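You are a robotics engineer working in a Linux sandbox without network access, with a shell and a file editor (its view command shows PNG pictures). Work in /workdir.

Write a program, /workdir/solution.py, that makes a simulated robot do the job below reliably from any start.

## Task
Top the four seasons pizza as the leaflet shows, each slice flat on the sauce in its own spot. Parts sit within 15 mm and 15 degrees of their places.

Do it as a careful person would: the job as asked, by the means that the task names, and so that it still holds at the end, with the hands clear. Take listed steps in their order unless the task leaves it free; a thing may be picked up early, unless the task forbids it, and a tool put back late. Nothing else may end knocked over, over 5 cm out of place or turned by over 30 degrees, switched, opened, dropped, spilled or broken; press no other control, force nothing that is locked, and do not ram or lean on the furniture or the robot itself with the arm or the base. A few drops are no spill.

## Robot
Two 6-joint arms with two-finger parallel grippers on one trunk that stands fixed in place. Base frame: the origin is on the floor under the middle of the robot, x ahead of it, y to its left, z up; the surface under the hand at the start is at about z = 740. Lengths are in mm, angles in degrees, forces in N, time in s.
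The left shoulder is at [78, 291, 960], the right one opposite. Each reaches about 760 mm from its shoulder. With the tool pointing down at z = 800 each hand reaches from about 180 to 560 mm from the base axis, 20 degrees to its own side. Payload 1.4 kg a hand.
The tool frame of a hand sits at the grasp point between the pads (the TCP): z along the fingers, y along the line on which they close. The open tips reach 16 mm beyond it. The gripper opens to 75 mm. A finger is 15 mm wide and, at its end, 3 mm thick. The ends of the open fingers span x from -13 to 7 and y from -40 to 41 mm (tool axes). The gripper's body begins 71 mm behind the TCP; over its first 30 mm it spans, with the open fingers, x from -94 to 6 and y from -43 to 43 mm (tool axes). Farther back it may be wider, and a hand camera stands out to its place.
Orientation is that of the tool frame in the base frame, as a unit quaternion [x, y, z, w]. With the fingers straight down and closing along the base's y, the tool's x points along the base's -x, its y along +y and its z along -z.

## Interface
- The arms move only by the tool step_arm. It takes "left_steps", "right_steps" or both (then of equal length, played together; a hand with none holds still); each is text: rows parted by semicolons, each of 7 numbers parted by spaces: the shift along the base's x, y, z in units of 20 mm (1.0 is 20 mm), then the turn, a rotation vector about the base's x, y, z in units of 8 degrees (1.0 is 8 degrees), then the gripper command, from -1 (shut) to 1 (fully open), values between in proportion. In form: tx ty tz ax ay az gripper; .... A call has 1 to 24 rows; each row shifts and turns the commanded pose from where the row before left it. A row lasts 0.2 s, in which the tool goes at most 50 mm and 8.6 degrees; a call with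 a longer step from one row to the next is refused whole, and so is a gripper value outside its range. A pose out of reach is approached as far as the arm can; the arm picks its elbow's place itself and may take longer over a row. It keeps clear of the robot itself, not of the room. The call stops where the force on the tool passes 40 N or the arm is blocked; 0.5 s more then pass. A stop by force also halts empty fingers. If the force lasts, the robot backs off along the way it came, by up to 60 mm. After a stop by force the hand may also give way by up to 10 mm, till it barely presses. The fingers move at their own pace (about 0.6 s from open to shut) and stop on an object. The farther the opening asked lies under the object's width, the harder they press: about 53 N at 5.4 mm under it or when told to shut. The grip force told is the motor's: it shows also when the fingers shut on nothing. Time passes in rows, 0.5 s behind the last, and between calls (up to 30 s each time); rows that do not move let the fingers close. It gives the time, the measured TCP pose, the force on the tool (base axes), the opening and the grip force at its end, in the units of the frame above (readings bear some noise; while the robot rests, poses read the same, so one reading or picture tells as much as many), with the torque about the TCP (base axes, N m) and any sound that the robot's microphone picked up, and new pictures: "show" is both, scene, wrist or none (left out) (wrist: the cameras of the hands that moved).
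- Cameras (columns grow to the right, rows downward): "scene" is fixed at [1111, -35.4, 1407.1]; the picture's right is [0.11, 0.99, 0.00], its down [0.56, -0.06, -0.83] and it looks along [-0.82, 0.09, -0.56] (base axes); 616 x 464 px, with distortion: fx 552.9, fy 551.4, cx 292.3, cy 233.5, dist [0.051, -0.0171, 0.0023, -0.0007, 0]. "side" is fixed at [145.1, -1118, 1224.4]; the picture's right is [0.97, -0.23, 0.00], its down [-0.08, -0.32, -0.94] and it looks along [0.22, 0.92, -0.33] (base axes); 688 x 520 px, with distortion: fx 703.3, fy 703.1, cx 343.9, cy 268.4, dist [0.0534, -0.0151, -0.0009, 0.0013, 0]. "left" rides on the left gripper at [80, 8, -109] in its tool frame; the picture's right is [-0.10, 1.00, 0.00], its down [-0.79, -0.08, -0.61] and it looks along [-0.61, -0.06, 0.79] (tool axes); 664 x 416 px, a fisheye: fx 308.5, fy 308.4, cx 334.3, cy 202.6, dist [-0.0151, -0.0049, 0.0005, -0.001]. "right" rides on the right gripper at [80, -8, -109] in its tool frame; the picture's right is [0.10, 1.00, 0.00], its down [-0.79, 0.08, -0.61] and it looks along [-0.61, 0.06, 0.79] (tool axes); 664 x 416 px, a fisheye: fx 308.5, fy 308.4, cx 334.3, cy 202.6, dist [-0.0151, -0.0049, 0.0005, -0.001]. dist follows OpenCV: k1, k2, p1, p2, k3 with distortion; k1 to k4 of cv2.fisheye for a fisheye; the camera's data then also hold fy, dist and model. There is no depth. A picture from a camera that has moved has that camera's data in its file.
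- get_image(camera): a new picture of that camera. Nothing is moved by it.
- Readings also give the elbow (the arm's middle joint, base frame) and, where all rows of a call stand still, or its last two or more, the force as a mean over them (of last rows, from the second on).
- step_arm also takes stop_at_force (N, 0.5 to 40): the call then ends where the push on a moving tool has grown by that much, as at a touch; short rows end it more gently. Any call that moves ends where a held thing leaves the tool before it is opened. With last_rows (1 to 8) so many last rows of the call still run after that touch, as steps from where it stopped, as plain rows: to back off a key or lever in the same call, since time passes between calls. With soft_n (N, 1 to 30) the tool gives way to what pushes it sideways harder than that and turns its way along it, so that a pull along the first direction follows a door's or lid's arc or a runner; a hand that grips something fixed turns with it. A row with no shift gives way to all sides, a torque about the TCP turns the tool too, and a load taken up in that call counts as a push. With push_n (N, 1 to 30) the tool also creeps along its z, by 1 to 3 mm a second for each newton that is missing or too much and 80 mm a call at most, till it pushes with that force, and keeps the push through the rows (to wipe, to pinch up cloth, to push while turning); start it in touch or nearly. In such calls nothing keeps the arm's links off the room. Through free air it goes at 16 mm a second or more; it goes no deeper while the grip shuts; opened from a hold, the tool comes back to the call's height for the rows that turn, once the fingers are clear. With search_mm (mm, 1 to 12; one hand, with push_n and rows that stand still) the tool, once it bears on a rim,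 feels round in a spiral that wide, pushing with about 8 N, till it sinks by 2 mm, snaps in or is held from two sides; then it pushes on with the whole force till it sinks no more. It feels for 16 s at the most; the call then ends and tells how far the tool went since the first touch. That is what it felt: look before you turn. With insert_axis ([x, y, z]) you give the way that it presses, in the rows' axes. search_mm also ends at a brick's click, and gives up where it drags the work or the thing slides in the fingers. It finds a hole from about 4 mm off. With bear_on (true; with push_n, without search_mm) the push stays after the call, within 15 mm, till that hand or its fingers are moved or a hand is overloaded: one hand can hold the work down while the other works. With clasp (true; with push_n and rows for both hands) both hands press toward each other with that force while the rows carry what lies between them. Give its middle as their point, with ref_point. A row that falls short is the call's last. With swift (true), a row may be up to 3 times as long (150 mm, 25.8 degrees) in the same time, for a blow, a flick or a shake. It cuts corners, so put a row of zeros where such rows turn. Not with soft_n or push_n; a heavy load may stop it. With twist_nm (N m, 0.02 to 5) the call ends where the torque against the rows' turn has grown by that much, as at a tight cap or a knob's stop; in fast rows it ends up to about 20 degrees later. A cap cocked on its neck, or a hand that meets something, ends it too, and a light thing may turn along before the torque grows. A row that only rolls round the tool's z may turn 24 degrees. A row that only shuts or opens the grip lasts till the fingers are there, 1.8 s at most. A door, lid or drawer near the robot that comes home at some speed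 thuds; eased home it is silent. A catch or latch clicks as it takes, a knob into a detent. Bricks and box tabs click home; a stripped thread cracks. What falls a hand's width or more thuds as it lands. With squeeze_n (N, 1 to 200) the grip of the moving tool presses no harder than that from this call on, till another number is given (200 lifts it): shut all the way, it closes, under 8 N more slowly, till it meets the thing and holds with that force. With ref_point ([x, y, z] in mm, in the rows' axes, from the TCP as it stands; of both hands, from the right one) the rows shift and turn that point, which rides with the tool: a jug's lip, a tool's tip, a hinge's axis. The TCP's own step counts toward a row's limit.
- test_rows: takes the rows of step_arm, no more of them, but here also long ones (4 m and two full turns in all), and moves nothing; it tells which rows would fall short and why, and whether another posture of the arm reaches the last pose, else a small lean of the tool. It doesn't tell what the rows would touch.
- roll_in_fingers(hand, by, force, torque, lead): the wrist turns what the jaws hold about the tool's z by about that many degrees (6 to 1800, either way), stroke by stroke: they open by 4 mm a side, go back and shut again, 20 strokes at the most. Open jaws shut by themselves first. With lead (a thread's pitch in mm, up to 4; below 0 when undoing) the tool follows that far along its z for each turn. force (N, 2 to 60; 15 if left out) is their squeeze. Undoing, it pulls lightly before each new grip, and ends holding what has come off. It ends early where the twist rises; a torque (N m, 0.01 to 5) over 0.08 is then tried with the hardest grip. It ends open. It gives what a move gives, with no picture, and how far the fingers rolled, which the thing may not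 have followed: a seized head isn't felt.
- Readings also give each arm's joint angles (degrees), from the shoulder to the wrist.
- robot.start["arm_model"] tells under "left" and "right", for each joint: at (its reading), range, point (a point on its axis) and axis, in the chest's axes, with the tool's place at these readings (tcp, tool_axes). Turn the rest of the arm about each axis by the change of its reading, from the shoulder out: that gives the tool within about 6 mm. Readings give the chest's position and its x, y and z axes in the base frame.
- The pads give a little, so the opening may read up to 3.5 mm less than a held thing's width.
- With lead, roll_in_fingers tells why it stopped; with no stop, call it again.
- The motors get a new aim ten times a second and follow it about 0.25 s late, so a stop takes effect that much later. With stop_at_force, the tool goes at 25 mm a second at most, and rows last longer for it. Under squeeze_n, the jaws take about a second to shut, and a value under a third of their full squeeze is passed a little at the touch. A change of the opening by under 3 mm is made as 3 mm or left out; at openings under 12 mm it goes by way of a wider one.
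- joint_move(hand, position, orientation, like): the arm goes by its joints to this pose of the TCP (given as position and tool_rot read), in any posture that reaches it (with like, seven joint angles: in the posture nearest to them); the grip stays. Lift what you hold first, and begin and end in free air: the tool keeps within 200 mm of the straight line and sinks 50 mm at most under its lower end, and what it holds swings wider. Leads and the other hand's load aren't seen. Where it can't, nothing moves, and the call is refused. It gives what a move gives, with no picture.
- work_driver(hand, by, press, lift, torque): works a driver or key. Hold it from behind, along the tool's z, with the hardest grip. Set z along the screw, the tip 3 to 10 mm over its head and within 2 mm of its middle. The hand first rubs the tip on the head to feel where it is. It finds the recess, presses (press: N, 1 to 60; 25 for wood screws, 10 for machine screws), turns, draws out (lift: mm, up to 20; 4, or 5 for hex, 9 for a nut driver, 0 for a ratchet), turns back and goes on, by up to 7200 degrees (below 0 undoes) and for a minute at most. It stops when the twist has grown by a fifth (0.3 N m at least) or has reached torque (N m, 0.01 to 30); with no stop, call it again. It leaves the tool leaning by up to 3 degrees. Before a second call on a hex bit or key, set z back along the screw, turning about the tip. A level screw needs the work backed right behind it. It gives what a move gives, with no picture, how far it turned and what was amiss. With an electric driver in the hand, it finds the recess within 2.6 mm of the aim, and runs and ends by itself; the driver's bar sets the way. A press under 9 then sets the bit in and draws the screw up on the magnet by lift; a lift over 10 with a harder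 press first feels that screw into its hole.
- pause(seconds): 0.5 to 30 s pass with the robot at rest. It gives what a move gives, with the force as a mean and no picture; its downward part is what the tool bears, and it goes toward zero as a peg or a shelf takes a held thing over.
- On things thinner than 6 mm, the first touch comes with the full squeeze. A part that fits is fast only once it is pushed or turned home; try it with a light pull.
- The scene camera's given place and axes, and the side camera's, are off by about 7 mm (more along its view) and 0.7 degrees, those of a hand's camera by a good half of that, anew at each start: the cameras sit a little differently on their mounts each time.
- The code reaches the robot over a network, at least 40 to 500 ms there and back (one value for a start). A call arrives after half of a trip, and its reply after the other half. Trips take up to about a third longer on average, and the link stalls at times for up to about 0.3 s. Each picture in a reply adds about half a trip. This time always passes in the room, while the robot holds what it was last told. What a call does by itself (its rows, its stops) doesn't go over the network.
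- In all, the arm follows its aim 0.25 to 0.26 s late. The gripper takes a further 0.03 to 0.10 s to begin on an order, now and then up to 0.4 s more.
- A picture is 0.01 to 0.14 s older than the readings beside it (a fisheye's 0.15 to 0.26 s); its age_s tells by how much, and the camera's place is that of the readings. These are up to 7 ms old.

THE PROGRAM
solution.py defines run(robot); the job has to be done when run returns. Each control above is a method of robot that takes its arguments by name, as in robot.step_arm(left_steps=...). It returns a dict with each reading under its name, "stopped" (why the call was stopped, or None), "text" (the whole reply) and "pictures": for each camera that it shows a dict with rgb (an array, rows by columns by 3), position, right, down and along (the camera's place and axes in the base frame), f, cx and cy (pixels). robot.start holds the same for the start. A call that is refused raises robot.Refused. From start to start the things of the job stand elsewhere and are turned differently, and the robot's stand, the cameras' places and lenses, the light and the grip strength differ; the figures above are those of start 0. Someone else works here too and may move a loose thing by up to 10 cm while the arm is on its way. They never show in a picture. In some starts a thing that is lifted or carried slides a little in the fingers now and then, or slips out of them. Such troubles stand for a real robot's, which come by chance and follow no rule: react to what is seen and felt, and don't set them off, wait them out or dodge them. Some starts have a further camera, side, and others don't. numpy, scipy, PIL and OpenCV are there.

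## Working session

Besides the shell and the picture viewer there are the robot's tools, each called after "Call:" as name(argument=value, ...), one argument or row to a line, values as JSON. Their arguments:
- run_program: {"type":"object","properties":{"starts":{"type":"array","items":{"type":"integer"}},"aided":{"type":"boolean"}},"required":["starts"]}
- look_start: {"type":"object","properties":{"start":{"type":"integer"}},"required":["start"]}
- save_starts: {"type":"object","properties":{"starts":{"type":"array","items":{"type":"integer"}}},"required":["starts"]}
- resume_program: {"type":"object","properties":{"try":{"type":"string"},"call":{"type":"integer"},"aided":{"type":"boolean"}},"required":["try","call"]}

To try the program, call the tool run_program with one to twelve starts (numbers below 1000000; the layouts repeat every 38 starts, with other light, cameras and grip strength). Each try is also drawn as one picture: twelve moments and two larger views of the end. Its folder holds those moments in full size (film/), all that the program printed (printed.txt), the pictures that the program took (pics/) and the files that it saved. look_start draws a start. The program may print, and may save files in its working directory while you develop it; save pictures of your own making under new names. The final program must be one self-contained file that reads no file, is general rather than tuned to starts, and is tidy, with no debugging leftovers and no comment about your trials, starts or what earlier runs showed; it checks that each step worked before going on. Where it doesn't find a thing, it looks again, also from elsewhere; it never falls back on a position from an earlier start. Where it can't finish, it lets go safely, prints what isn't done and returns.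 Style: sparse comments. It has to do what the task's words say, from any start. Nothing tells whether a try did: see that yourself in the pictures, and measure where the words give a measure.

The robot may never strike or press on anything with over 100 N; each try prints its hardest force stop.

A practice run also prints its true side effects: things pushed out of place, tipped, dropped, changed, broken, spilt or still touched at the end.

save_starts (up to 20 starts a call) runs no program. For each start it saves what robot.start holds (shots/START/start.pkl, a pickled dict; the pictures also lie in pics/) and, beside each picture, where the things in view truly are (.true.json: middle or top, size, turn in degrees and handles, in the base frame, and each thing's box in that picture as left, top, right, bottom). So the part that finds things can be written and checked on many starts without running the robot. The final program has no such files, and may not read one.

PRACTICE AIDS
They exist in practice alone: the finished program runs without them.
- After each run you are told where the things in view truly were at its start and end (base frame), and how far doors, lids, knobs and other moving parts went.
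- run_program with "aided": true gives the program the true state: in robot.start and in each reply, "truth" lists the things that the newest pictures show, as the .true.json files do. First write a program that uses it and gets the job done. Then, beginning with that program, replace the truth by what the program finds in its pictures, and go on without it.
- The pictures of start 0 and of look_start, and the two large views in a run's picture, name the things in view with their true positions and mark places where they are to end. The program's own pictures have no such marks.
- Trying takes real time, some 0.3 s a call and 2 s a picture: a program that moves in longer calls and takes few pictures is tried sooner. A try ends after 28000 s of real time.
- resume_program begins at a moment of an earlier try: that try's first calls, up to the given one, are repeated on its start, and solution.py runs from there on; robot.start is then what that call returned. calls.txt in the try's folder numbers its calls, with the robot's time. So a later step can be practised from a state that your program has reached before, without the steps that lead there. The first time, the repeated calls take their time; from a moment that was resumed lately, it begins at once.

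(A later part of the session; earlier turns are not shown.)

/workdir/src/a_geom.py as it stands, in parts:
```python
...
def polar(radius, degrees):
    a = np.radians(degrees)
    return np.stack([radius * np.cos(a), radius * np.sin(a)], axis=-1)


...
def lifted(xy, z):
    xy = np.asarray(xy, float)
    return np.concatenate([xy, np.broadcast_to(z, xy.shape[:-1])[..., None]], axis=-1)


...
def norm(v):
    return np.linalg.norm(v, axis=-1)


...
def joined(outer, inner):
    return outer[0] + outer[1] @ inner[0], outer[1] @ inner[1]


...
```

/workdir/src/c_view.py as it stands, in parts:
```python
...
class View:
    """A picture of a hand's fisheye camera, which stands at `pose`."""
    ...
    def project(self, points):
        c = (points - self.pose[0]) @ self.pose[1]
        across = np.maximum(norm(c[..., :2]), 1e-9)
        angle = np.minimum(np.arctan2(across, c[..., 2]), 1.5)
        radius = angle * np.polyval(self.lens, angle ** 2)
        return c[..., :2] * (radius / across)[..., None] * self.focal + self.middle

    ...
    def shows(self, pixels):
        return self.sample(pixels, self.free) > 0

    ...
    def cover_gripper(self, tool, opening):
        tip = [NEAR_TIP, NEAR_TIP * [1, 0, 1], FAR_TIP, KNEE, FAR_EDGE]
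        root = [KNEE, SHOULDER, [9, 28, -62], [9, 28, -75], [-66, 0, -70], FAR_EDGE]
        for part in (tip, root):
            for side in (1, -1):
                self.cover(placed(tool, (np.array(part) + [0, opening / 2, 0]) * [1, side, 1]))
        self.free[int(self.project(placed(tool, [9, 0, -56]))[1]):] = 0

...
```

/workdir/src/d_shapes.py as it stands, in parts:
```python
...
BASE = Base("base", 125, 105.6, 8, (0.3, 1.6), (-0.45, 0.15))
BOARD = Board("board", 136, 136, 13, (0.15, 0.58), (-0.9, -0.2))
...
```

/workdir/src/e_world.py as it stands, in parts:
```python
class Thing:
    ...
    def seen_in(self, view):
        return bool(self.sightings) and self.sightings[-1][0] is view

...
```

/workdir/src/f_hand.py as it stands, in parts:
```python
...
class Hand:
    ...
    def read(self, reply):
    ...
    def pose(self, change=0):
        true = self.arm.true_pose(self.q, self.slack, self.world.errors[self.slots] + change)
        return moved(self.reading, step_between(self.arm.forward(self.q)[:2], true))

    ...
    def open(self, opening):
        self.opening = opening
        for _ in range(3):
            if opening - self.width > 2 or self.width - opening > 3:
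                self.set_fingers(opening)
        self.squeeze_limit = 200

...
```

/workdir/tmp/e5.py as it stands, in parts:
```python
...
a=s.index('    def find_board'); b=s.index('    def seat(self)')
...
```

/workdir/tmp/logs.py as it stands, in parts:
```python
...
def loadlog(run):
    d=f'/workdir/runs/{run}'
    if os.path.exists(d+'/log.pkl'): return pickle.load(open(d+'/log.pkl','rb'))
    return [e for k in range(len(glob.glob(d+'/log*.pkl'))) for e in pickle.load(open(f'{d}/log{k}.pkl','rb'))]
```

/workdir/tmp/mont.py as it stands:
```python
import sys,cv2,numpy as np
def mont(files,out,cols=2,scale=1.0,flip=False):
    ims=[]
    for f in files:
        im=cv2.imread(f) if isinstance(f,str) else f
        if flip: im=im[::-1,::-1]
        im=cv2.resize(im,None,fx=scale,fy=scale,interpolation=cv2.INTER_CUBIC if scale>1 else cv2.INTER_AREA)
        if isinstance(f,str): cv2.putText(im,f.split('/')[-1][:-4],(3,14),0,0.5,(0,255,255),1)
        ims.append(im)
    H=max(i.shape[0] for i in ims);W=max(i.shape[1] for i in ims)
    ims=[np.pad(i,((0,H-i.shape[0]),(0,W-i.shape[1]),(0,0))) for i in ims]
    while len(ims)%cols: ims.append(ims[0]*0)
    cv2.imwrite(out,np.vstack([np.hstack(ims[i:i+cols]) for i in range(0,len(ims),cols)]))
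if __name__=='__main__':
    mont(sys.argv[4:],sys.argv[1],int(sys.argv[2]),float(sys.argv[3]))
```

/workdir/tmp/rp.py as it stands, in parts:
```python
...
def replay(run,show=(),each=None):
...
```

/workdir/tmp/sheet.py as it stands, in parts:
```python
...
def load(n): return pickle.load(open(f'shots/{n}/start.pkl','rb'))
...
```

```bash
cd /workdir; cat src/g_job.py; cat src/z_dev.py
```

```text
TURNS = np.arange(-180, 180, 10.0)
PITCHES = (14, 20, 26, 31, 36, 40, 43, 46)


def crowding(gap, wanted):
    return np.maximum(wanted - gap, 0) ** 2


class Grip:
    """A slice between the pads, with the hand turned by `turn` against it."""

    def __init__(self, shape, turn):
        outline = turned(shape.footprint, -turn)
        across = outline[:, 1]
        along = sum(outline[abs(across - end) < 0.5, 0].mean() for end in (across.min(), across.max()))
        self.turn, self.width = turn, np.ptp(across)
        self.middle = turned(np.array([along, across.min() + across.max()]) / 2, turn)

    def fingers(self, play):
        """Points of the fingertips in the slice's frame, opened by `play` a side."""
        points = [[x, side * (self.width / 2 + y)] for x in (-10, -4, 3, 10)
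                  for y in (0, play + 3.5) for side in (1, -1)]
        return self.middle + turned(points, self.turn)

    def stance(self, xy, yaw, z, pitch):
        return np.r_[xy + turned(self.middle, yaw), z, yaw + self.turn, pitch]


class Spot:
    """A place of the leaflet, which goes with the base."""

    def __init__(self, world, shape, offset):
        self.world, self.shape, self.offset = world, shape, offset

    @property
    def yaw(self):
        return self.world.base.yaw + LEAFLET_UP

    @property
    def xy(self):
        return self.world.base.xy + turned(self.offset, self.yaw)

    def holds(self, thing):
        flat = thing.floor < self.world.base.pose[0][2] + 3 and thing.pose[1][2, 2] > np.cos(np.radians(7))
        upright = thing.shape is not MUSHROOM or abs(wrap(thing.yaw - self.yaw)) < 9
        return thing.shape is self.shape and norm(thing.xy - self.xy) < 10.5 and flat and upright

    def blocked_by(self, thing):
        return thing.distance(self.xy) < self.shape.radius - 8

    def filled(self):
        return self.world.base is not None and any(map(self.holds, self.world.things))


class Job:
    def __init__(self, robot):
        self.world = World()
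        self.hands = [Hand(robot, side, self.world) for side in ("left", "right")]
        self.spots = [Spot(self.world, shape, polar(*place)) for shape, places in LEAFLET for place in places]
        self.busy = list(self.hands)
        self.slippery = []  # bearings on the base at which the crust slipped

    def use(self, hand):
        """Parks the other hand out of the way."""
        for other in self.busy:
            if other is not hand:
                other.travel(np.array([300, 420 * other.outward, 900, 0, 0]))
        self.busy = [hand]
        return hand

    def nearest_hands(self, xy):
        return sorted(self.hands, key=lambda hand: norm(xy - hand.arm.foot[:2]) - 60 * (hand in self.busy))

    def open_spots(self):
        return [spot for spot in self.spots if not spot.filled()]

    def spot_for(self, thing):
        """The first open spot of a slice's kind on which no other lies."""
        others = [other for other in self.spare(self.world.toppings()) if other is not thing]
        free = [spot for spot in self.open_spots()
                if spot.shape is thing.shape and not any(map(spot.blocked_by, others))]
        return min(free, key=lambda spot: not spot.blocked_by(thing), default=None)

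    def spare(self, things):
        return [thing for thing in things if not any(spot.holds(thing) for spot in self.spots)]

    def look_from(self, hand, *stance):
        stance = np.array(stance, float)
        if not hand.reaches(stance):
            return False
        hand.opening = 75
        self.use(hand).travel(stance)
        hand.look()
        return True

    def search(self, hands, found):
        """Looks over the table, ever more closely, till `found` says so."""
        rounds = [[(420, 300, 860, 8), (520, 330, 850, 20), (280, 260, 870, 0)],
                  [(300, 450, 850, 0), (450, 450, 840, 14), (450, 130, 850, 14), (280, 80, 850, 0)],
                  [(x, y, 830, 14 + (x > 400) * 10) for y in (440, 300, 160, 20) for x in (310, 400, 490)]]
        for places in rounds:
            for hand in hands:
                for x, y, z, pitch in places:
                    if found():
                        return True
                    y *= hand.outward
                    self.look_from(hand, x, y, z, hand.heading(np.array([x, y])) / 2, pitch)
        return bool(found())

    def look_at_base(self, hand, xy, slant=0):
        """A picture of the whole base from above."""
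        yaw = hand.heading(xy) + slant
        return any(self.look_from(hand, *xy - polar(back, yaw), z, yaw, pitch) for back, z, pitch
                   in ((55, 865, 10), (70, 855, 14), (90, 850, 20), (110, 845, 26), (140, 845, 32)))

    def find_base(self, near=None):
        """Takes the base's pose afresh, from close by."""
        world = self.world
        for slant in (0, 0, 30, -30):
            if near is None:
                if not self.search(self.hands, lambda: world.base):
                    return False
                near = world.base.xy
            world.forget_base()
            for hand in self.nearest_hands(near):
                if not world.base:
                    self.look_at_base(hand, near, slant)
            if world.base and norm(world.base.xy - near) < 45:
                return True
            near = world.base.xy if world.base else None
        return world.base is not None

    def find_board(self):
        """Looks with the idle hand too, then all round the base for as long as that hides the board."""
        middle, hands = self.world.base.xy, sorted(self.hands, key=lambda hand: hand in self.busy)
        self.look_at_base(hands[0], middle)
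        for hand, side in itertools.product(hands, (0, -90, 90, 180)):
            if not self.world.all_of(BOARD):
                self.look_at_base(hand, middle + polar(70, side))

    def seat(self):
        """Where the base is to lie: the middle of its board, as nearly as the reach to open spots allows."""
        middle = (self.world.all_of(BOARD) or [self.world.base])[0].xy
        places = middle + square(120, 3).reshape(-1, 2)
        reach = [norm(places + spot.offset - self.hands[spot.shape not in (TOMATO, MUSHROOM)].arm.foot[:2])
                 for spot in self.open_spots()]
        return places[(norm(places - middle) + 10 * (np.max(reach, axis=0, initial=625) - 625)).argmin()]

    def plan_stroke(self, seat):
        """The best way to slide the base by its crust: a hand and its stances.

        Drawn sideways by the crust, the base turns about a point beyond its middle.
        """
        base, pivot = self.world.base, 80
        to_turn = wrap(-LEAFLET_UP - base.yaw)
        side, turn, pull = np.mgrid[0:360:10, -50:51:2.5, -50:101:4].reshape(3, -1)

        def middle(part, i=slice(None)):
            half = side[i] + part * turn[i] / 2
            swing = 2 * pivot * np.sin(np.radians(part * turn[i] / 2))
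            return base.xy + polar(part * pull[i], half) + polar(swing, half + 90)

        off = norm(middle(1) - seat)
        cost = abs(to_turn - turn) + 0.6 * off + 3 * np.maximum(off - 40, 0) + 0.05 * np.maximum(-pull, 0)
        cost += sum(20 * (abs(wrap(side - base.yaw - slipped)) < 25) for slipped in self.slippery)
        best = [np.flatnonzero(side == one)[np.argsort(cost[side == one])[[0, 30, 120]]] for one in np.unique(side)]
        plans = []
        for i in np.ravel(best):
            parts = np.linspace(0, 1, 4)
            path = middle(parts, i) + polar(115, side[i] + parts * turn[i])
            z = placed(base.pose, lifted(polar(105, side[i] - base.yaw), 0))[2] + 1.5
            inner = base.xy + polar(96, side[i] + np.array([-5, 0, 5]))
            if self.world.room(inner, z, base).min() < 4 or path[:, 0].max() > seat[0] + 140:
                continue
            for hand in self.hands:
                yaws = side[i] + parts * turn[i] + 90
                yaws += 180 * (abs(wrap(yaws.mean() - hand.heading(path.mean(0)))) > 90)
                plans += [(cost[i] + 0.5 * pitch + 2 * (hand not in self.busy), hand,
                           np.c_[lifted(path, z), yaws, [pitch] * 4]) for pitch in PITCHES[:5]]
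        for _, hand, stances in sorted(plans, key=lambda plan: plan[0]):
            if all(map(hand.reaches, stances[[0, 3, 1]])):
                return hand, stances
        return None

    def stroke(self, hand, stances):
        """Pinches the crust and slides the base. Gives where its middle should now be."""
        base = self.world.base
        before = base.pose[0]
        hand.opening = 38
        self.use(hand).travel(at_height(stances[0], stances[0, 2] + 22))
        hand.open(38)
        hand.look()
        if base not in self.world.things or norm(base.pose[0] - before) > 12:
            return base.xy
        stances = stances + np.r_[base.pose[0] - before - 6 * UP, 0, 0]  # bearing lightly on the sauce
        end, held = base.xy, False
        if (hand.shift(at_height(stances[0], stances[0, 2] + 10), 2) < 5
                and hand.move(stances[0], pace=15, again=True) and 9 < hand.shut() < 25):
            held = hand.move(*stances[1:], pace=20) and hand.tow()
            end = hand.stance[:2] + turned(base.xy - stances[0, :2], hand.stance[3] - stances[0, 3])
        if not held:
            self.slippery.append(bearing(stances[0, :2] - base.xy) - base.yaw)
        hand.open(32)
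        hand.rise()
        return end

    def seated(self, shift, turn):
        base = self.world.base
        return base and norm(base.xy - self.seat()) < shift and abs(wrap(base.yaw + LEAFLET_UP)) < turn

    def seat_base(self):
        """Slides and turns the base till it lies on its board the way up that the leaflet shows."""
        for _ in range(14):
            plan = self.world.base and not self.seated(9, 5) and self.plan_stroke(self.seat())
            if not plan:
                return
            self.find_base(self.stroke(*plan))

    def pick_costs(self, thing, grips):
        points = thing.xy + turned([grip.fingers(4) for grip in grips], thing.yaw)
        room = self.world.room(points, thing.floor + 3, thing).min(-1)
        widths = np.array([grip.width for grip in grips])
        cost = crowding(room, 5) + 1000 * (widths > widths.min() + 1.8)
        if thing not in self.world.toppings():
            rims = [thing.room_to_rims(points, view, pose[0]).min(-1) for view, pose in thing.sightings]
            cost += np.mean(crowding(np.array(rims), 5), axis=0) if rims else 0
        cost += (30 * polar(1, TURNS + thing.yaw + 90) @ thing.pose[1][:2, 2]) ** 2
        for yaw in thing.failed_yaws:
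            cost += 40 * (abs(wrap(2 * (TURNS + thing.yaw - yaw))) < 50)
        return cost

    def place_costs(self, spot, grips, without=None):
        """For each grip: how crowded the best place round the spot is, and that place."""
        shifts = square(7, 1).reshape(-1, 2)
        places = spot.xy + shifts[norm(shifts) < 7.1]
        outline = places[:, None] + turned(spot.shape.footprint, spot.yaw)
        cost = 2 * crowding(self.world.room(outline, SAUCE + 3, without).min(-1), 6)
        cost += 0.25 * norm(places - spot.xy) ** 2
        for other in self.spots:
            if other is not spot and norm(other.xy - spot.xy) < 65 and not other.filled():
                cost += 0.5 * crowding(other.shape.distance(turned(outline - other.xy, -other.yaw)).min(-1), 8)
        best = np.argsort(cost)[:40]
        fingers = places[best, None] + turned([grip.fingers(2) for grip in grips], spot.yaw)[:, None]
        cost = cost[best] + crowding(self.world.room(fingers, SAUCE + 3, without).min(-1), 4)
        return cost.min(1), places[best[cost.argmin(1)]]

    def plan_transfer(self, thing, spot, hands):
        """The hand, pitch and grip that best take a slice to a spot."""
        grips = [Grip(thing.shape, turn) for turn in TURNS]
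        picking, placing = self.pick_costs(thing, grips), self.place_costs(spot, grips, thing)[0]
        twist = abs(wrap(TURNS[:, None] - TURNS)) * (thing.shape is MUSHROOM)
        plans = []
        for hand in hands:
            strain = [(wrap(TURNS + at.yaw - hand.heading(at.xy)) / 40) ** 2 for at in (thing, spot)]
            if norm(hand.stance[:2] - thing.xy) < 25:
                strain[0] += 5 * (abs(wrap(TURNS + thing.yaw - hand.stance[3])) > 6)
            cost = (picking + strain[0])[:, None] + placing + strain[1] + np.where(twist > 0, 300 + 5 * twist, 0)
            pairs = np.argwhere((cost < 1000) & (strain[0] < 12)[:, None] & (strain[1] < 7))
            plans += [(cost[i, j] + 0.4 * pitch + 3 * max(pitch - 40, 0) - 3 * margin, hand, pitch, margin, i, j)
                      for i, j in pairs for pitch in PITCHES for margin in (9, 5)]

        @functools.cache
        def reaches(hand, pitch, margin, i, at):
            z = thing.floor if at is thing else SAUCE
            return hand.reaches(grips[i].stance(at.xy, at.yaw, z + 3, pitch), margin)

        for _, hand, pitch, margin, i, j in sorted(plans, key=lambda plan: plan[0]):
            if reaches(hand, pitch, margin, i, thing) and reaches(hand, pitch, margin, j, spot):
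                return hand, pitch, grips[i]
        return None

    def hover(self, thing, spot):
        """Brings a hand over a slice and looks at it. Gives the hand, pitch and grip, or None."""
        hands, hand = self.nearest_hands(thing.xy), None
        for count in range(4):
            plan = self.plan_transfer(thing, spot, hands)
            if not plan:
                break
            _, pitch, grip = plan
            stance = grip.stance(thing.xy, thing.yaw, max(thing.pose[0][2] + 18, SAUCE + 16), pitch)
            if hand and thing.seen_in(hand.view) and (count > 2 or norm(hand.unwound(stance) - hand.stance) < 18):
                return plan
            hand = self.use(plan[0])
            hands, hand.opening = [hand], grip.width + 9
            hand.travel(stance)
            hand.look()
            if thing not in self.world.things or not self.world.base:
                return None
        thing.failed_yaws.append(hand.stance[3] if hand else 0)
        return None

    def pick(self, thing, spot):
        """Takes up a slice. Gives the hand that holds it, or None."""
        plan = self.hover(thing, spot)
        if not plan:
            return None
        hand, pitch, grip = plan
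        stance = grip.stance(thing.xy, thing.yaw, thing.floor + 2.5, pitch)
        hand.open(grip.width + 9)
        thing.failed_yaws.append(stance[3])
        if (hand.shift(at_height(stance, thing.pose[0][2] + 4), 2) < 4 and hand.shift(stance) < 3
                and hand.pinch(grip.width)):
            t, R = joined(inverted(hand.pose()), thing.pose)
            t[1] = turned(-grip.middle, -grip.turn)[1]
            if hand.rise() and hand.holds():
                hand.held, hand.hold, hand.origin = thing, (t, R), stance
                self.world.forget(thing)
                return hand
        hand.open(grip.width + 9)
        hand.rise()
        hand.look()
        return None

    def landing(self, hand, spot):
        """The stance that stands the held slice in its spot, or None if there is no way."""
        base, shape, pitch = self.world.base, hand.held.shape, hand.stance[4]
        in_hand = -bearing((attitude(0, pitch) @ hand.hold[1])[:, 0])
        twists = np.array([0, -4, 4, -8, 8]) if shape is MUSHROOM else TURNS
        turns = twists + (in_hand if shape is MUSHROOM else hand.stance[3] - spot.yaw)
        costs, places = self.place_costs(spot, [Grip(shape, turn) for turn in turns])
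        costs += (wrap(spot.yaw + turns - hand.heading(spot.xy)) / 40) ** 2
        if shape is MUSHROOM:
            costs += 3 * twists ** 2
        elif norm(hand.stance[:2] - spot.xy) < 25:
            costs += 5 * (twists != 0)
        for margin, i in itertools.product((4, 1), np.argsort(costs)):
            stance = np.r_[0, 0, 0, spot.yaw + turns[i], pitch]
            pose = joined(tool_pose(stance), hand.hold)
            lowest = placed(pose, lifted(shape.footprint, -shape.height))[:, 2].min()
            sauce = placed(base.pose, lifted(turned(places[i] - base.xy, -base.yaw), 0))[2]
            stance[:3] = *places[i] - pose[0][:2], sauce + np.clip(-lowest - SINK / 2, 1, 6)
            if hand.reaches(stance, margin):
                return hand.unwound(stance)
        return None

    def let_go(self, hand):
        thing, hand.held = hand.held, None
        thing.pose = joined(hand.pose(), hand.hold)
        hand.open(hand.width + 6.5)
        hand.rise(pace=15)
        return thing

    def place(self, hand, spot):
        """Carries the held slice to a spot and lets it go there, else puts it back."""
        world, shape = self.world, hand.held.shape
        looked = False
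        for _ in range(5):
            stance = self.landing(hand, spot) if world.base and hand.holds() else None
            if stance is None:
                break
            above = at_height(stance, stance[2] + 16)
            if not looked or norm(above - hand.stance) > 8:
                looked = hand.travel(above) and hand.holds()
                if looked:
                    hand.look()
                    spot = world.base and self.spot_for(hand.held)
                    if not spot:
                        break
                continue
            aside = norm(step_between(hand.pose(), tool_pose(above))[:2])
            if (aside < 1.2 or hand.shift(above, 1.2) < 4) and hand.holds():
                hand.shift(stance)
                thing = self.let_go(hand)
                top = world.base.pose[0][2] - SINK + shape.height
                world.lay(shape, (lifted(thing.xy, top), spin(UP * np.radians(thing.yaw))))
                hand.look()
                return
        if hand.holds():
            hand.travel(at_height(hand.origin, hand.origin[2] + 16))
            hand.shift(at_height(hand.origin, hand.origin[2] + 1))
        self.let_go(hand)
        hand.opening = 75
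        hand.move(at_height(hand.stance, 835))
        hand.look()

    def next_slice(self):
        """The slice to move next: one that lies in the way of the leaflet's next step, else one for it."""
        world, shape = self.world, self.open_spots()[0].shape
        spots = [spot for spot in self.open_spots() if spot.shape is shape]
        strays = [thing for thing in self.spare(world.toppings())
                  if thing.shape is shape or any(spot.blocked_by(thing) for spot in spots)]
        for thing in sorted(strays, key=lambda thing: -thing.floor):
            if self.spot_for(thing):
                return thing
        hands = self.hands if shape in (TOMATO, MUSHROOM) else self.hands[::-1]
        self.search(hands, lambda: not world.base or self.spare(world.all_of(shape)))
        return min(self.spare(world.all_of(shape)) if world.base else [], default=None,
                   key=lambda thing: norm(thing.xy - spots[0].xy) + 300 * len(thing.failed_yaws))

    def work(self):
        world = self.world
        for _ in range(36):
            if not world.base:
                for board in world.all_of(BOARD):
                    world.forget(board)
                if not self.find_base():
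                    return
                self.find_board()
                self.seat_base()
            elif self.open_spots():
                thing = self.next_slice()
                spot = thing and self.spot_for(thing)
                hand = spot and self.pick(thing, spot)
                if hand:
                    self.place(hand, spot)
                elif world.base and not spot:
                    return
            else:
                self.look_at_base(self.nearest_hands(world.base.xy)[0], world.base.xy)
                if not self.seated(12, 8):
                    self.seat_base()
                if not self.open_spots():
                    return


def run(robot):
    job = Job(robot)
    job.work()
    job.use(None)
    missing = [BASE.name] * (not job.seated(14, 14)) + [spot.shape.name for spot in job.open_spots()]
    print("Not done: " + ", ".join(missing) if missing else "The pizza is topped.")


# ---- development harness (not in the final program)
import pickle, traceback, functools, time as _time
_run = run
_log, _calls, _truth, _lines = [], [], {}, []
def _say(*a):
    _lines.append(' '.join(str(x) for x in a))
class _Proxy:
    def __init__(s, r):
        s._r, s.Refused = r, r.Refused
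        s.start = s._note('start', {}, r.start)
    def _note(s, name, kw, reply):
        _log.append((name, kw, reply)); _calls.append(_time.time())
        if reply.get('stopped'): _say('   STOP', len(_log) - 1, reply['stopped'][:400])
        if 'out of reach' in reply.get('text', ''): _say('   REACH', len(_log) - 1, [(k, v) for k, v in reply.items() if 'reach' in k])
        return {k: v for k, v in reply.items() if k != 'truth'}
    def __getattr__(s, name):
        return lambda **kw: s._note(name, kw, getattr(s._r, name)(**kw))
def _fmt(x):
    if isinstance(x, dict): return ''
    if isinstance(x, Hand): return x.side[0].upper()
    if isinstance(x, Thing): return x.shape.name[:4] + str(np.round(x.pose[0]).astype(int).tolist())
    if isinstance(x, Spot): return 'spot' + str(np.round(x.offset).astype(int).tolist())
    if isinstance(x, Grip): return 'g%d' % x.turn
    if isinstance(x, (np.ndarray, float)): return str(np.round(x, 1).tolist()).replace(' ', '')
    if isinstance(x, (list, tuple)): return '(' + ' '.join(map(_fmt, x)) + ')'
    return getattr(x, 'name', None) or ('f' if callable(x) else str(x))
def _trace(cls, name, extra=None):
    f = getattr(cls, name)
    def g(s, *a, **k):
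        n, args = len(_log), _fmt(a); out = f(s, *a, **k)
        _say(n, '%.0fs' % next((r['time'] for _, _, r in _log[::-1] if 'time' in r), 0), name, args, '->', _fmt(out), extra(s, *a) if extra else '', '+%d' % (len(_log) - n))
        return out
    setattr(cls, name, g)
def _errs(hand, *a):
    T = _log and _log[-1][2].get("truth") or []; out = []; w = hand.world
    for t in w.things + ([hand.held] if hand.held else []):
        if not t.seen_in(hand.view):
            if t.misses or t is hand.held: out.append(t.shape.name[:3] + '-miss')
            continue
        c = [x for x in T if t.shape.name in x['name']]
        if not c: out.append(t.shape.name[:3]); continue
        x = min(c, key=lambda x: norm(t.xy - x['centre'][:2])); d = t.xy - x['centre'][:2]
        z = t.pose[0][2] - (x['foot_top_z'][1] - 9 * (t.shape is BASE))
        out.append('%s%s(%.0f,%.0f,%.0f%s)' % ('H' * (t is hand.held), t.shape.name[:3], *d, z, ',%.0f' % wrap(t.yaw - x['yaw'] - 90 * (t.shape is MUSHROOM)) if t.shape in (BASE, MUSHROOM) else ''))
    return hand.side[0].upper() + ' ' + ' '.join(out)
for _n in ('stroke', 'seat_base', 'plan_transfer', 'pick', 'place', 'find_base', 'seat', 'landing'): _trace(Job, _n)
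_trace(Hand, 'study', _errs); _trace(Hand, 'pinch', lambda h, *a: 'w%.1f F%.1f' % (h.width, h.squeeze)); _trace(Hand, 'shut'); _trace(Hand, 'set_fingers', lambda h, *a: 'w%.1f F%.1f' % (h.width, h.squeeze)); _trace(Hand, 'shift'); _trace(Hand, 'move', lambda h, *a: _fmt(h.miss()) + (' F%.1f' % h.squeeze if h.held else '')); _trace(World, 'forget_base'); _trace(Job, 'search', lambda j, *a: _fmt(j.spare(j.world.slices())) + _fmt(j.open_spots()[:1])); _trace(Job, 'find_board')
def _verdict():
    T = next((r['truth'] for _, _, r in _log[::-1] if r.get('truth')), None)
    if not T: return 'no truth'
    b = [t for t in T if t['name'] == 'pizza base']
    if not b: return 'no base'
    b = b[0]; out = []; worst = 0
    for shape, places in LEAFLET:
        c = [t for t in T if shape.name in t['name']]
        for p in places:
            xy = b['centre'][:2] + turned(polar(*p), b['yaw'] + 90)
            t = min(c, key=lambda t: norm(xy - t['centre'][:2]), default=None)
            if t is None: out.append('none'); worst = 99; continue
            d = norm(xy - t['centre'][:2]); dz = t['foot_top_z'][0] - 760; a = wrap(t['yaw'] - b['yaw']) * (shape is MUSHROOM)
            out.append('%.0f' % d + ('z%d' % dz if abs(dz) > 1 else '') + ('t%d' % t['tilt'] if t['tilt'] > 2 else '') + ('/%d' % a if shape is MUSHROOM else ''))
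            worst = max(worst, d, abs(a), t['tilt'], 5 * abs(dz))
    return ('OK ' if worst < 15 else 'FAIL ') + ' '.join(out) + ' yaw %d' % b['yaw']
def run(robot):
    t0 = _time.time(); p = _Proxy(robot)
    try: _run(p)
    except Exception: _say(traceback.format_exc()); print(traceback.format_exc()[-600:])
    finally:
        if 'truth' in robot.start: p.get_image(camera='scene')
        print(_verdict(), 'calls', len(_log), 'pics', sum(n == 'get_image' for n, _, _ in _log), 'real %.0f' % (_time.time() - t0))
        open('trace.txt', 'w').write('\n'.join(_lines) + '\n' + _verdict() + '\n')
        [pickle.dump(_log[k:k + 150], open('log%d.pkl' % (k // 150), 'wb')) for k in range(0, len(_log), 150)]; pickle.dump(_calls, open('times.pkl', 'wb'))
```

```bash
cd /workdir; cat tmp/tv.sh tmp/pv.py tmp/rp.py tmp/logs.py tmp/fr3.py tmp/sub.py; ls tmp | head -100; ls runs/023_start11 runs/023_start11/pics | head -30
```

```text
#!/bin/sh
# tv.sh RUN from to [width]
grep -v " move \| shift \|set_fing\|landing\|plan_tr\| seat (" runs/$1/trace.txt | awk -v a=$2 -v b=$3 '{n=($1=="STOP"||$1=="REACH")?$2:$1} n>=a && n<=b' | sed 's/study () -> None //; s/ +0$//; s/ -> None//' | cut -c1-${4:-170}
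import sys,pickle,numpy as np,cv2
L=__import__('logs').loadlog(sys.argv[1])
out=[]
for i in map(int,sys.argv[2:]):
    p=next(iter(L[i][2]['pictures'].values()))['rgb']
    c=cv2.resize(p[70:300,200:470],None,fx=2,fy=2,interpolation=cv2.INTER_CUBIC)
    cv2.putText(c,str(i),(5,20),0,.7,(255,255,0),2); out.append(c)
while len(out)%3: out.append(out[0]*0)
cv2.imwrite('tmp/a.png',np.vstack([np.hstack(out[i:i+3]) for i in range(0,len(out),3)])[...,::-1])
"""perception replay: rp.py RUN [indices to draw...]"""
import sys,pickle,time; sys.path.insert(0,'tmp')
from mont import mont
exec(''.join(open(f'src/{f}.py').read() for f in('a_geom','b_arm','c_view','d_shapes','e_world','f_hand','g_job','z_dev')))
np.set_printoptions(linewidth=200,suppress=True,precision=2)
def draw(hand,tag,k=1):
    v=hand.view; im=cv2.resize(np.clip(v.rgb[...,::-1]*(.75+.45*v.free[...,None]),0,255).astype('u1'),None,fx=k,fy=k,interpolation=cv2.INTER_CUBIC)
    for t in hand.world.things+([hand.held] if hand.held else []):
        for p in v.project(placed(t.pose,t.shape.outline(eye_of(v,t.pose))[0]))[::1+(k<2)]: cv2.circle(im,tuple(int(x) for x in ((p+.5)*k)),0 if k<2 else 1,(0,255,0) if t.seen_in(v) else (255,0,255))
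    cv2.putText(im,str(tag),(3,14),0,.5,(0,255,255),1); return im
def replay(run,show=(),each=None):
    L=__import__('logs').loadlog(run); _log.clear(); _lines.clear()
    class Rb: start=L[0][2]
    job=Job(Rb); H={h.side:h for h in job.hands}; ims=[]; _log.append(L[0])
    for i,(name,kw,r) in list(enumerate(L))[1:]:
        _log.append((name,kw,r))
        if name=='step_arm':
            h=H['left' if 'left_steps' in kw else 'right']; h.read(r); w=job.world
            pad=placed(h.pose(),PAD)
            if h.squeeze>.9 and not h.held:
                c=[t for t in w.slices() if norm(t.pose[0]-pad)<20]
                if c: h.held=c[0]; h.w_held=h.width; h.hold=joined(inverted(h.pose()),c[0].pose); w.forget(c[0])
                elif h.width<22 and w.base: w.forget_base()
            elif h.held and h.squeeze<.4 and h.width>h.w_held+3:
                t=h.held; h.held=None; t.pose=joined(h.pose(),h.hold)
                if w.base and norm(t.xy-w.base.xy)<110: w.lay(t.shape,(lifted(t.xy,w.base.pose[0][2]-SINK+t.shape.height),spin(UP*np.radians(t.yaw))))
        elif name=='pause':
            n=L[i+1][1].get('camera') if i+1<len(L) else None
            if n in H: H[n].read(r)
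        elif kw.get('camera') in H:
            h=H[kw['camera']]; h.study(r['pictures'][h.side])
            if i in show: ims.append(draw(h,i))
            if each: each(i,h,r)
    return job,ims
if __name__=='__main__':
    t0=time.time(); job,ims=replay(sys.argv[1],list(map(int,sys.argv[2:]))); print('\n'.join(_lines),time.time()-t0)
    if ims: mont(ims,'tmp/a.png',2)
import pickle,glob,os
def loadlog(run):
    d=f'/workdir/runs/{run}'
    if os.path.exists(d+'/log.pkl'): return pickle.load(open(d+'/log.pkl','rb'))
    return [e for k in range(len(glob.glob(d+'/log*.pkl'))) for e in pickle.load(open(f'{d}/log{k}.pkl','rb'))]
import sys,pickle; sys.path.insert(0,'tmp')
from logs import loadlog
exec(''.join(open(f'src/{f}.py').read() for f in('a_geom','b_arm')))
np.set_printoptions(linewidth=200,suppress=True,precision=2)
def ik(A,goal,q):
    for _ in range(30):
        m=step_between(A.forward(q)[:2],goal); d=np.linalg.solve(A.slopes(q),m); q=q+np.radians(np.clip(d,-5,5))
    return q,norm(m)
def moves(run):
    L=loadlog(run); S=L[0][2]; rd=lambda r,s:(np.array(r[s+'_position']),Rotation.from_quat(r[s+'_tool_rot']).as_matrix())
    A={s:Arm(S,s) for s in('left','right')}; cmd={s:rd(S,s) for s in A}; q0={s:A[s].rest for s in A}; clean={s:True for s in A}
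    for i,(n,kw,r) in enumerate(L):
        if n!='step_arm': continue
        s='left' if 'left_steps' in kw else 'right'; rows=np.array([[float(x) for x in row.split()] for row in kw[s+'_steps'].split(';')])
        before=cmd[s]
        for row in rows: prev=cmd[s]; cmd[s]=moved(cmd[s],row[:6]*np.repeat([20,8],3))
        bad=r['stopped'] or 'out of reach' in r['text']
        if bad: cmd[s]=rd(r,s); clean[s]=False
        q=np.radians(r[s+'_joint angles'])[A[s].joints]
        k=i
        while k+1<len(L) and L[k+1][0]=='pause': k+=1
        qr=np.radians(L[k][2][s+'_joint angles'])[A[s].joints]
        if rows[:,:6].any() and not bad:
            qc,res=ik(A[s],cmd[s],q); qp,_=ik(A[s],prev,q); qe,_=ik(A[s],rd(r,s),q); qs,_=ik(A[s],rd(L[k][2],s),q)
            yield dict(i=i,s=s,q=np.degrees(q),lag=np.degrees(qc-qe),rest=np.degrees(qc-qs) if k>i else None,whole=np.degrees(q-q0[s]),last=np.degrees(qc-qp),clean=clean[s],d=cmd[s][0]-rd(L[k][2],s)[0],res=res,n=len(rows),z=cmd[s][0][2],t=r['time'])
        q0[s]=qr
if __name__=='__main__':
    for m in moves(sys.argv[1]):
        if int(sys.argv[2])<=m['i']<=int(sys.argv[3]): print(m['i'],m['s'][0],m['n'],'q',np.round(m['q'][1:4]),'whole',np.round(m['whole'][:4],1),'last',np.round(m['last'][1:4],1),'lag',m['lag'],'rest',None if m['rest'] is None else m['rest'][1:4],'d',np.round(m['d'],1),'%.0f'%m['res'])
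def sub(path, *pairs):
    s=open(path).read()
    for a,b in pairs:
        assert s.count(a)==1,(path,a,s.count(a))
        s=s.replace(a,b)
    open(path,'w').write(s)
a.png
b.png
ba.py
ba2.py
ba3.py
ba4.py
boards.pkl
calib_script.py
cam.py
col.py
crust.pkl
e1.py
e2.py
e3.py
e4.py
e5.py
ed1.py
exp_fric.py
exp_grip.py
exp_grip2.py
exp_grip3.py
exp_head.py
fd.py
fing.py
fing2.py
fr.py
fr2.py
fr3.py
gap.py
gr.py
kin.py
kin_copy.txt
leaf.py
leaf2.py
leaf_raw.png
lg.py
logs.py
mont.py
mounts.pkl
obs0.pkl
obs14.pkl
obs5.pkl
ov.py
piz.py
piz2.py
plot.py
poses.pkl
pv.py
reach.py
rp.py
sheet.py
sheet2.py
st.py
sub.py
survey_only.py
t.py
t1.py
t10.py
t11.py
t12.py
t13.py
t2.py
t3.py
t4.py
t4b.py
t5.py
t6.py
t7.py
t8.py
t9.py
tr.py
trk.py
tv.sh
v1.py
runs/023_start11:
calls.txt
film
film.png
log0.pkl
log1.pkl
log2.pkl
log3.pkl
pics
printed.txt
solution.py
times.pkl
trace.txt

runs/023_start11/pics:
000_left.json
000_left.png
000_right.json
000_right.png
000_scene.json
000_scene.png
000_side.json
000_side.png
005_left.json
005_left.png
009_left.json
009_left.png
014_right.json
014_right.png
018_right.json
```

```bash
cd /workdir; tmp/tv.sh 023_start11 365 450 220 | grep -v search | grep -v set_fing | head -90
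```

```text
366 610s R oli(-0,4,0) moz(-3,4,1) mus(-2,4,1,2) mus(-2,4,1,1) mus(-2,4,1,2) cou(-3,3,1) oli(-0,4,0) oli(-0,4,0) cou(-2,4,1) cou(-2,3,1)
369 615s R oli(-0,5,-0) oli(-0,4,0) bas(-3,4,1,0) boa cou(-3,3,1) oli(-0,4,0) oli(-0,4,1) cou(-2,3,1)
371 633s pinch (19.9) -> True w16.3 F1.9 +11
386 640s R bas(-3,4,1,0) moz(-3,4,1) tom(-3,3,1) boa(-3,4,-0) tom(-3,4,1) mus(-2,4,1,2) mus(-2,4,1,1) mus(-2,4,1,2) cou(-3,3,1) cou(-2,3,1) oli-miss
393 648s R bas(-3,4,1,0) moz(-3,4,1) tom(-3,3,1) boa(-3,4,-0) tom(-3,4,1) mus(-2,4,1,2) mus(-2,4,1,1) mus(-2,4,1,2) cou(-2,3,1) cou(-2,3,1) oli(-3,3,1)
383 648s place (R spot[-35, 35])  +10
396 654s R oli(-1,5,-0) oli(-0,4,0) bas(-3,4,1,0) moz(-3,4,1) mus(-2,4,1,2) oli(-0,4,1) cou(-2,3,1)
399 666s pinch (19.9) -> True w17.9 F2.2 +6
393 668s pick (oliv[441, -202, 755] spot[-31, 78]) -> R  +13
409 674s R bas(-4,4,1,0) moz(-3,4,1) tom(-3,4,1) tom(-3,4,1) tom(-3,4,1) mus(-2,4,1,1) mus(-2,4,1,2) cou(-3,3,1) oli-miss
416 684s R bas(-4,4,1,0) moz(-3,4,1) tom(-3,4,1) tom(-3,3,1) tom(-3,4,1) mus(-2,4,1,1) mus(-2,4,1,1)
406 684s place (R spot[-31, 78])  +10
419 690s R oli(-1,5,-0) oli(-1,4,0) moz(-3,4,1) tom(-3,3,1) boa tom(-3,4,1) mus(-3,4,1,1) mus(-2,4,1,1) mus(-2,4,1,1) cou(-3,3,1) cou(-3,3,1)
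421 701s pinch (19.9) -> True w18.4 F1.6 +6
416 702s pick (oliv[541, -208, 755] spot[-31, 78]) -> R  +12
431 708s R moz(-3,4,1) tom(-3,3,1) tom(-3,3,1) tom(-3,3,1) mus(-2,4,1,1) mus(-2,4,1,1) mus(-2,4,1,1) cou(-3,3,1) Holi(-2,-0,16)
439 718s R bas(-4,4,1,0) moz(-3,4,1) tom(-3,4,1) tom(-3,4,1) tom(-3,4,1) mus(-2,4,1,1) mus(-2,4,1,1) mus(-2,4,1,1) cou(-3,3,1) oli(-3,3,1)
428 718s place (R spot[-31, 78])  +11
442 724s R oli(-1,5,-0) boa tom(-3,4,1) mus(-2,4,1,1) mus(-2,4,1,1) mus(-3,4,1,1)
445 732s pinch (19.9) -> True w18.6 F1.4 +2
439 734s pick (oliv[590, -211, 755] spot[-31, 78]) -> R  +9
448 750s place (R spot[-31, 78])  +11
```

```bash
cd /workdir; cat > tmp/olv.py <<'EOF'
"""collect olive crops from all logs: true olive positions projected with replayed camera poses"""
import sys,pickle; sys.path.insert(0,'tmp')
from logs import loadlog
import numpy as np,cv2
L=loadlog('023_start11')
out=[]
for i in (365,368,385,392,408,415,430,438):
    p=next(iter(L[i][2]['pictures'].values()))['rgb']
    c=cv2.resize(p[130:270,260:410],None,fx=3,fy=3,interpolation=cv2.INTER_CUBIC)
    cv2.putText(c,str(i),(5,20),0,.7,(255,255,0),2); out.append(c)
cv2.imwrite('tmp/a.png',np.vstack([np.hstack(out[i:i+4]) for i in range(0,len(out),4)])[...,::-1])
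EOF
python3 tmp/olv.py; ls runs/*/log*.pkl | awk -F/ '{print $2}' | sort | uniq -c; ls runs/022_start7/pics | head -5; ls runs/019_start4/pics | head
```

```text
      1 004_start0
      1 005_start0
      1 010_start0
      1 012_start0
      1 012_start1
      1 012_start2
      1 017_start0
      1 017_start4
      1 018_start0
      1 018_start5
      1 020_start0
      1 020_start5
      1 021_start0
      1 021_start5
      4 023_start11
      3 023_start37ls: cannot access 'runs/022_start7/pics': No such file or directory
ls: cannot access 'runs/019_start4/pics': No such file or directory
```

View /workdir/tmp/a.png

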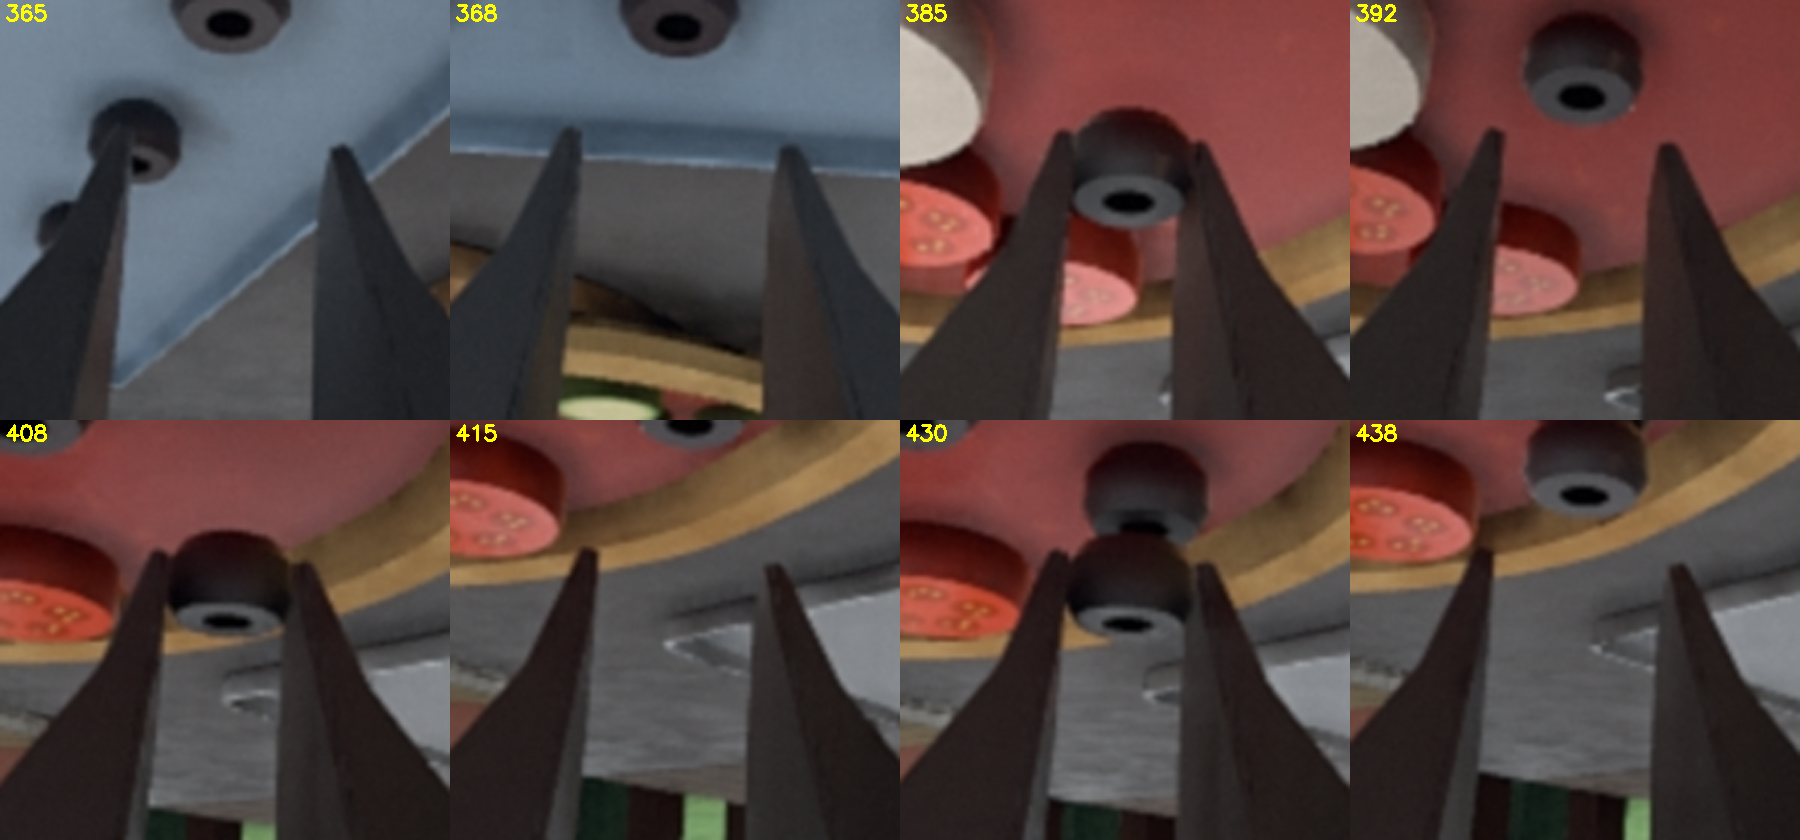

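```bash
cd /workdir; cat > tmp/dump.py <<'EOF'
"""dump.py RUN... : views with guesses for true things -> tmp/views_RUN.pkl"""
import sys; sys.path.insert(0,'tmp')
exec(open('tmp/rp.py').read().split("if __name__")[0])
for run in sys.argv[1:]:
    out=[]
    def each(i,h,r):
        T=r.get('truth') or []; d=[]
        for t in h.world.things:
            if t.seen_in(h.view) and t.shape not in (BASE,BOARD):
                c=[x for x in T if t.shape.name in x['name']]
                if c:
                    x=min(c,key=lambda x:norm(t.xy-x['centre'][:2])); d.append((norm(t.pose[0]-h.view.pose[0]),t.pose[0]-np.r_[x['centre'][:2],x['foot_top_z'][1]]))
        if not d: return
        d=np.median([b for a,b in sorted(d,key=lambda a:a[0])[:5]],axis=0)
        out.append(dict(i=i,side=h.side,pose=h.view.pose,gains=h.gains,tool=h.pose(),width=h.width,off=d,held=h.held and (h.held.shape.name,joined(h.pose(),h.hold)),truth=T))
    replay(run,(),each); pickle.dump(out,open(f'tmp/views_{run}.pkl','wb')); print(run,len(out))
EOF
(python3 tmp/dump.py 023_start11 017_start0 018_start0 020_start0 021_start0 &  python3 tmp/dump.py 023_start37 017_start4 018_start5 020_start5 021_start5; wait) 2>&1 | tail -20
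```

```text
023_start37 59
017_start4 36
018_start5 27
020_start5 9
021_start5 22
023_start11 94
017_start0 31
018_start0 28
020_start0 8
021_start0 22
```

```bash
cd /workdir; cat > tmp/olv.py <<'EOF'
import sys,pickle,glob; sys.path.insert(0,'tmp')
from logs import loadlog
from mont import mont
exec(''.join(open(f'src/{f}.py').read() for f in('a_geom','b_arm','c_view','d_shapes')))
np.set_printoptions(linewidth=200,suppress=True,precision=2)
def cases(name='olive',far=340):
    for f in sorted(glob.glob('tmp/views_*.pkl')):
        run=f[10:-4]; L=loadlog(run)
        for e in pickle.load(open(f,'rb')):
            v=None
            for x in e['truth']:
                if name not in x['name']: continue
                p=np.r_[x['centre'][:2],x['foot_top_z'][1]]+e['off']
                if norm(p-e['pose'][0])>far: continue
                if v is None:
                    v=View(L[e['i']][2]['pictures'][e['side']],e['pose'],e['gains']); v.cover_gripper(e['tool'],e['width'])
                if v.shows(v.project(p+lifted(polar(8,np.arange(0,360,30)),0))).mean()<.6: continue
                yield run,e,v,x,p
def crop(v,p,half=16,n=128,pts=None,tag=''):
    c=v.project(p[None])[0]; s=half*v.focal[0]/norm(p-v.pose[0])
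    k=n/2/s; M=np.array([[k,0,n/2-k*c[0]],[0,k,n/2-k*c[1]]])
    im=cv2.warpAffine(np.clip(v.rgb[...,::-1]*1.4,0,255).astype('u1'),M,(n,n),flags=cv2.INTER_CUBIC)
    if pts is not None:
        for q in v.project(pts): cv2.circle(im,tuple(int(round(a)) for a in M@np.r_[q,1]),0 if n<200 else 1,(0,255,0))
    cv2.putText(im,tag,(2,11),0,.36,(0,255,255),1); return im
if __name__=='__main__':
    C=list(cases()); print(len(C))
    idx=np.random.RandomState(0).permutation(len(C))[:96]; idx=sorted(idx,key=lambda k:norm(C[k][4]-C[k][2].pose[0]))
    mont([crop(C[k][2],C[k][4],tag='%s %d %.0f'%(C[k][0][1:3]+'/'+C[k][0][9:],C[k][1]['i'],norm(C[k][4]-C[k][2].pose[0]))) for k in idx],'tmp/a.png',12)
EOF
cat tmp/mont.py; python3 tmp/olv.py
```

```text
import sys,cv2,numpy as np
def mont(files,out,cols=2,scale=1.0,flip=False):
    ims=[]
    for f in files:
        im=cv2.imread(f) if isinstance(f,str) else f
        if flip: im=im[::-1,::-1]
        im=cv2.resize(im,None,fx=scale,fy=scale,interpolation=cv2.INTER_CUBIC if scale>1 else cv2.INTER_AREA)
        if isinstance(f,str): cv2.putText(im,f.split('/')[-1][:-4],(3,14),0,0.5,(0,255,255),1)
        ims.append(im)
    H=max(i.shape[0] for i in ims);W=max(i.shape[1] for i in ims)
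    ims=[np.pad(i,((0,H-i.shape[0]),(0,W-i.shape[1]),(0,0))) for i in ims]
    while len(ims)%cols: ims.append(ims[0]*0)
    cv2.imwrite(out,np.vstack([np.hstack(ims[i:i+cols]) for i in range(0,len(ims),cols)]))
if __name__=='__main__':
    mont(sys.argv[4:],sys.argv[1],int(sys.argv[2]),float(sys.argv[3]))
222
```

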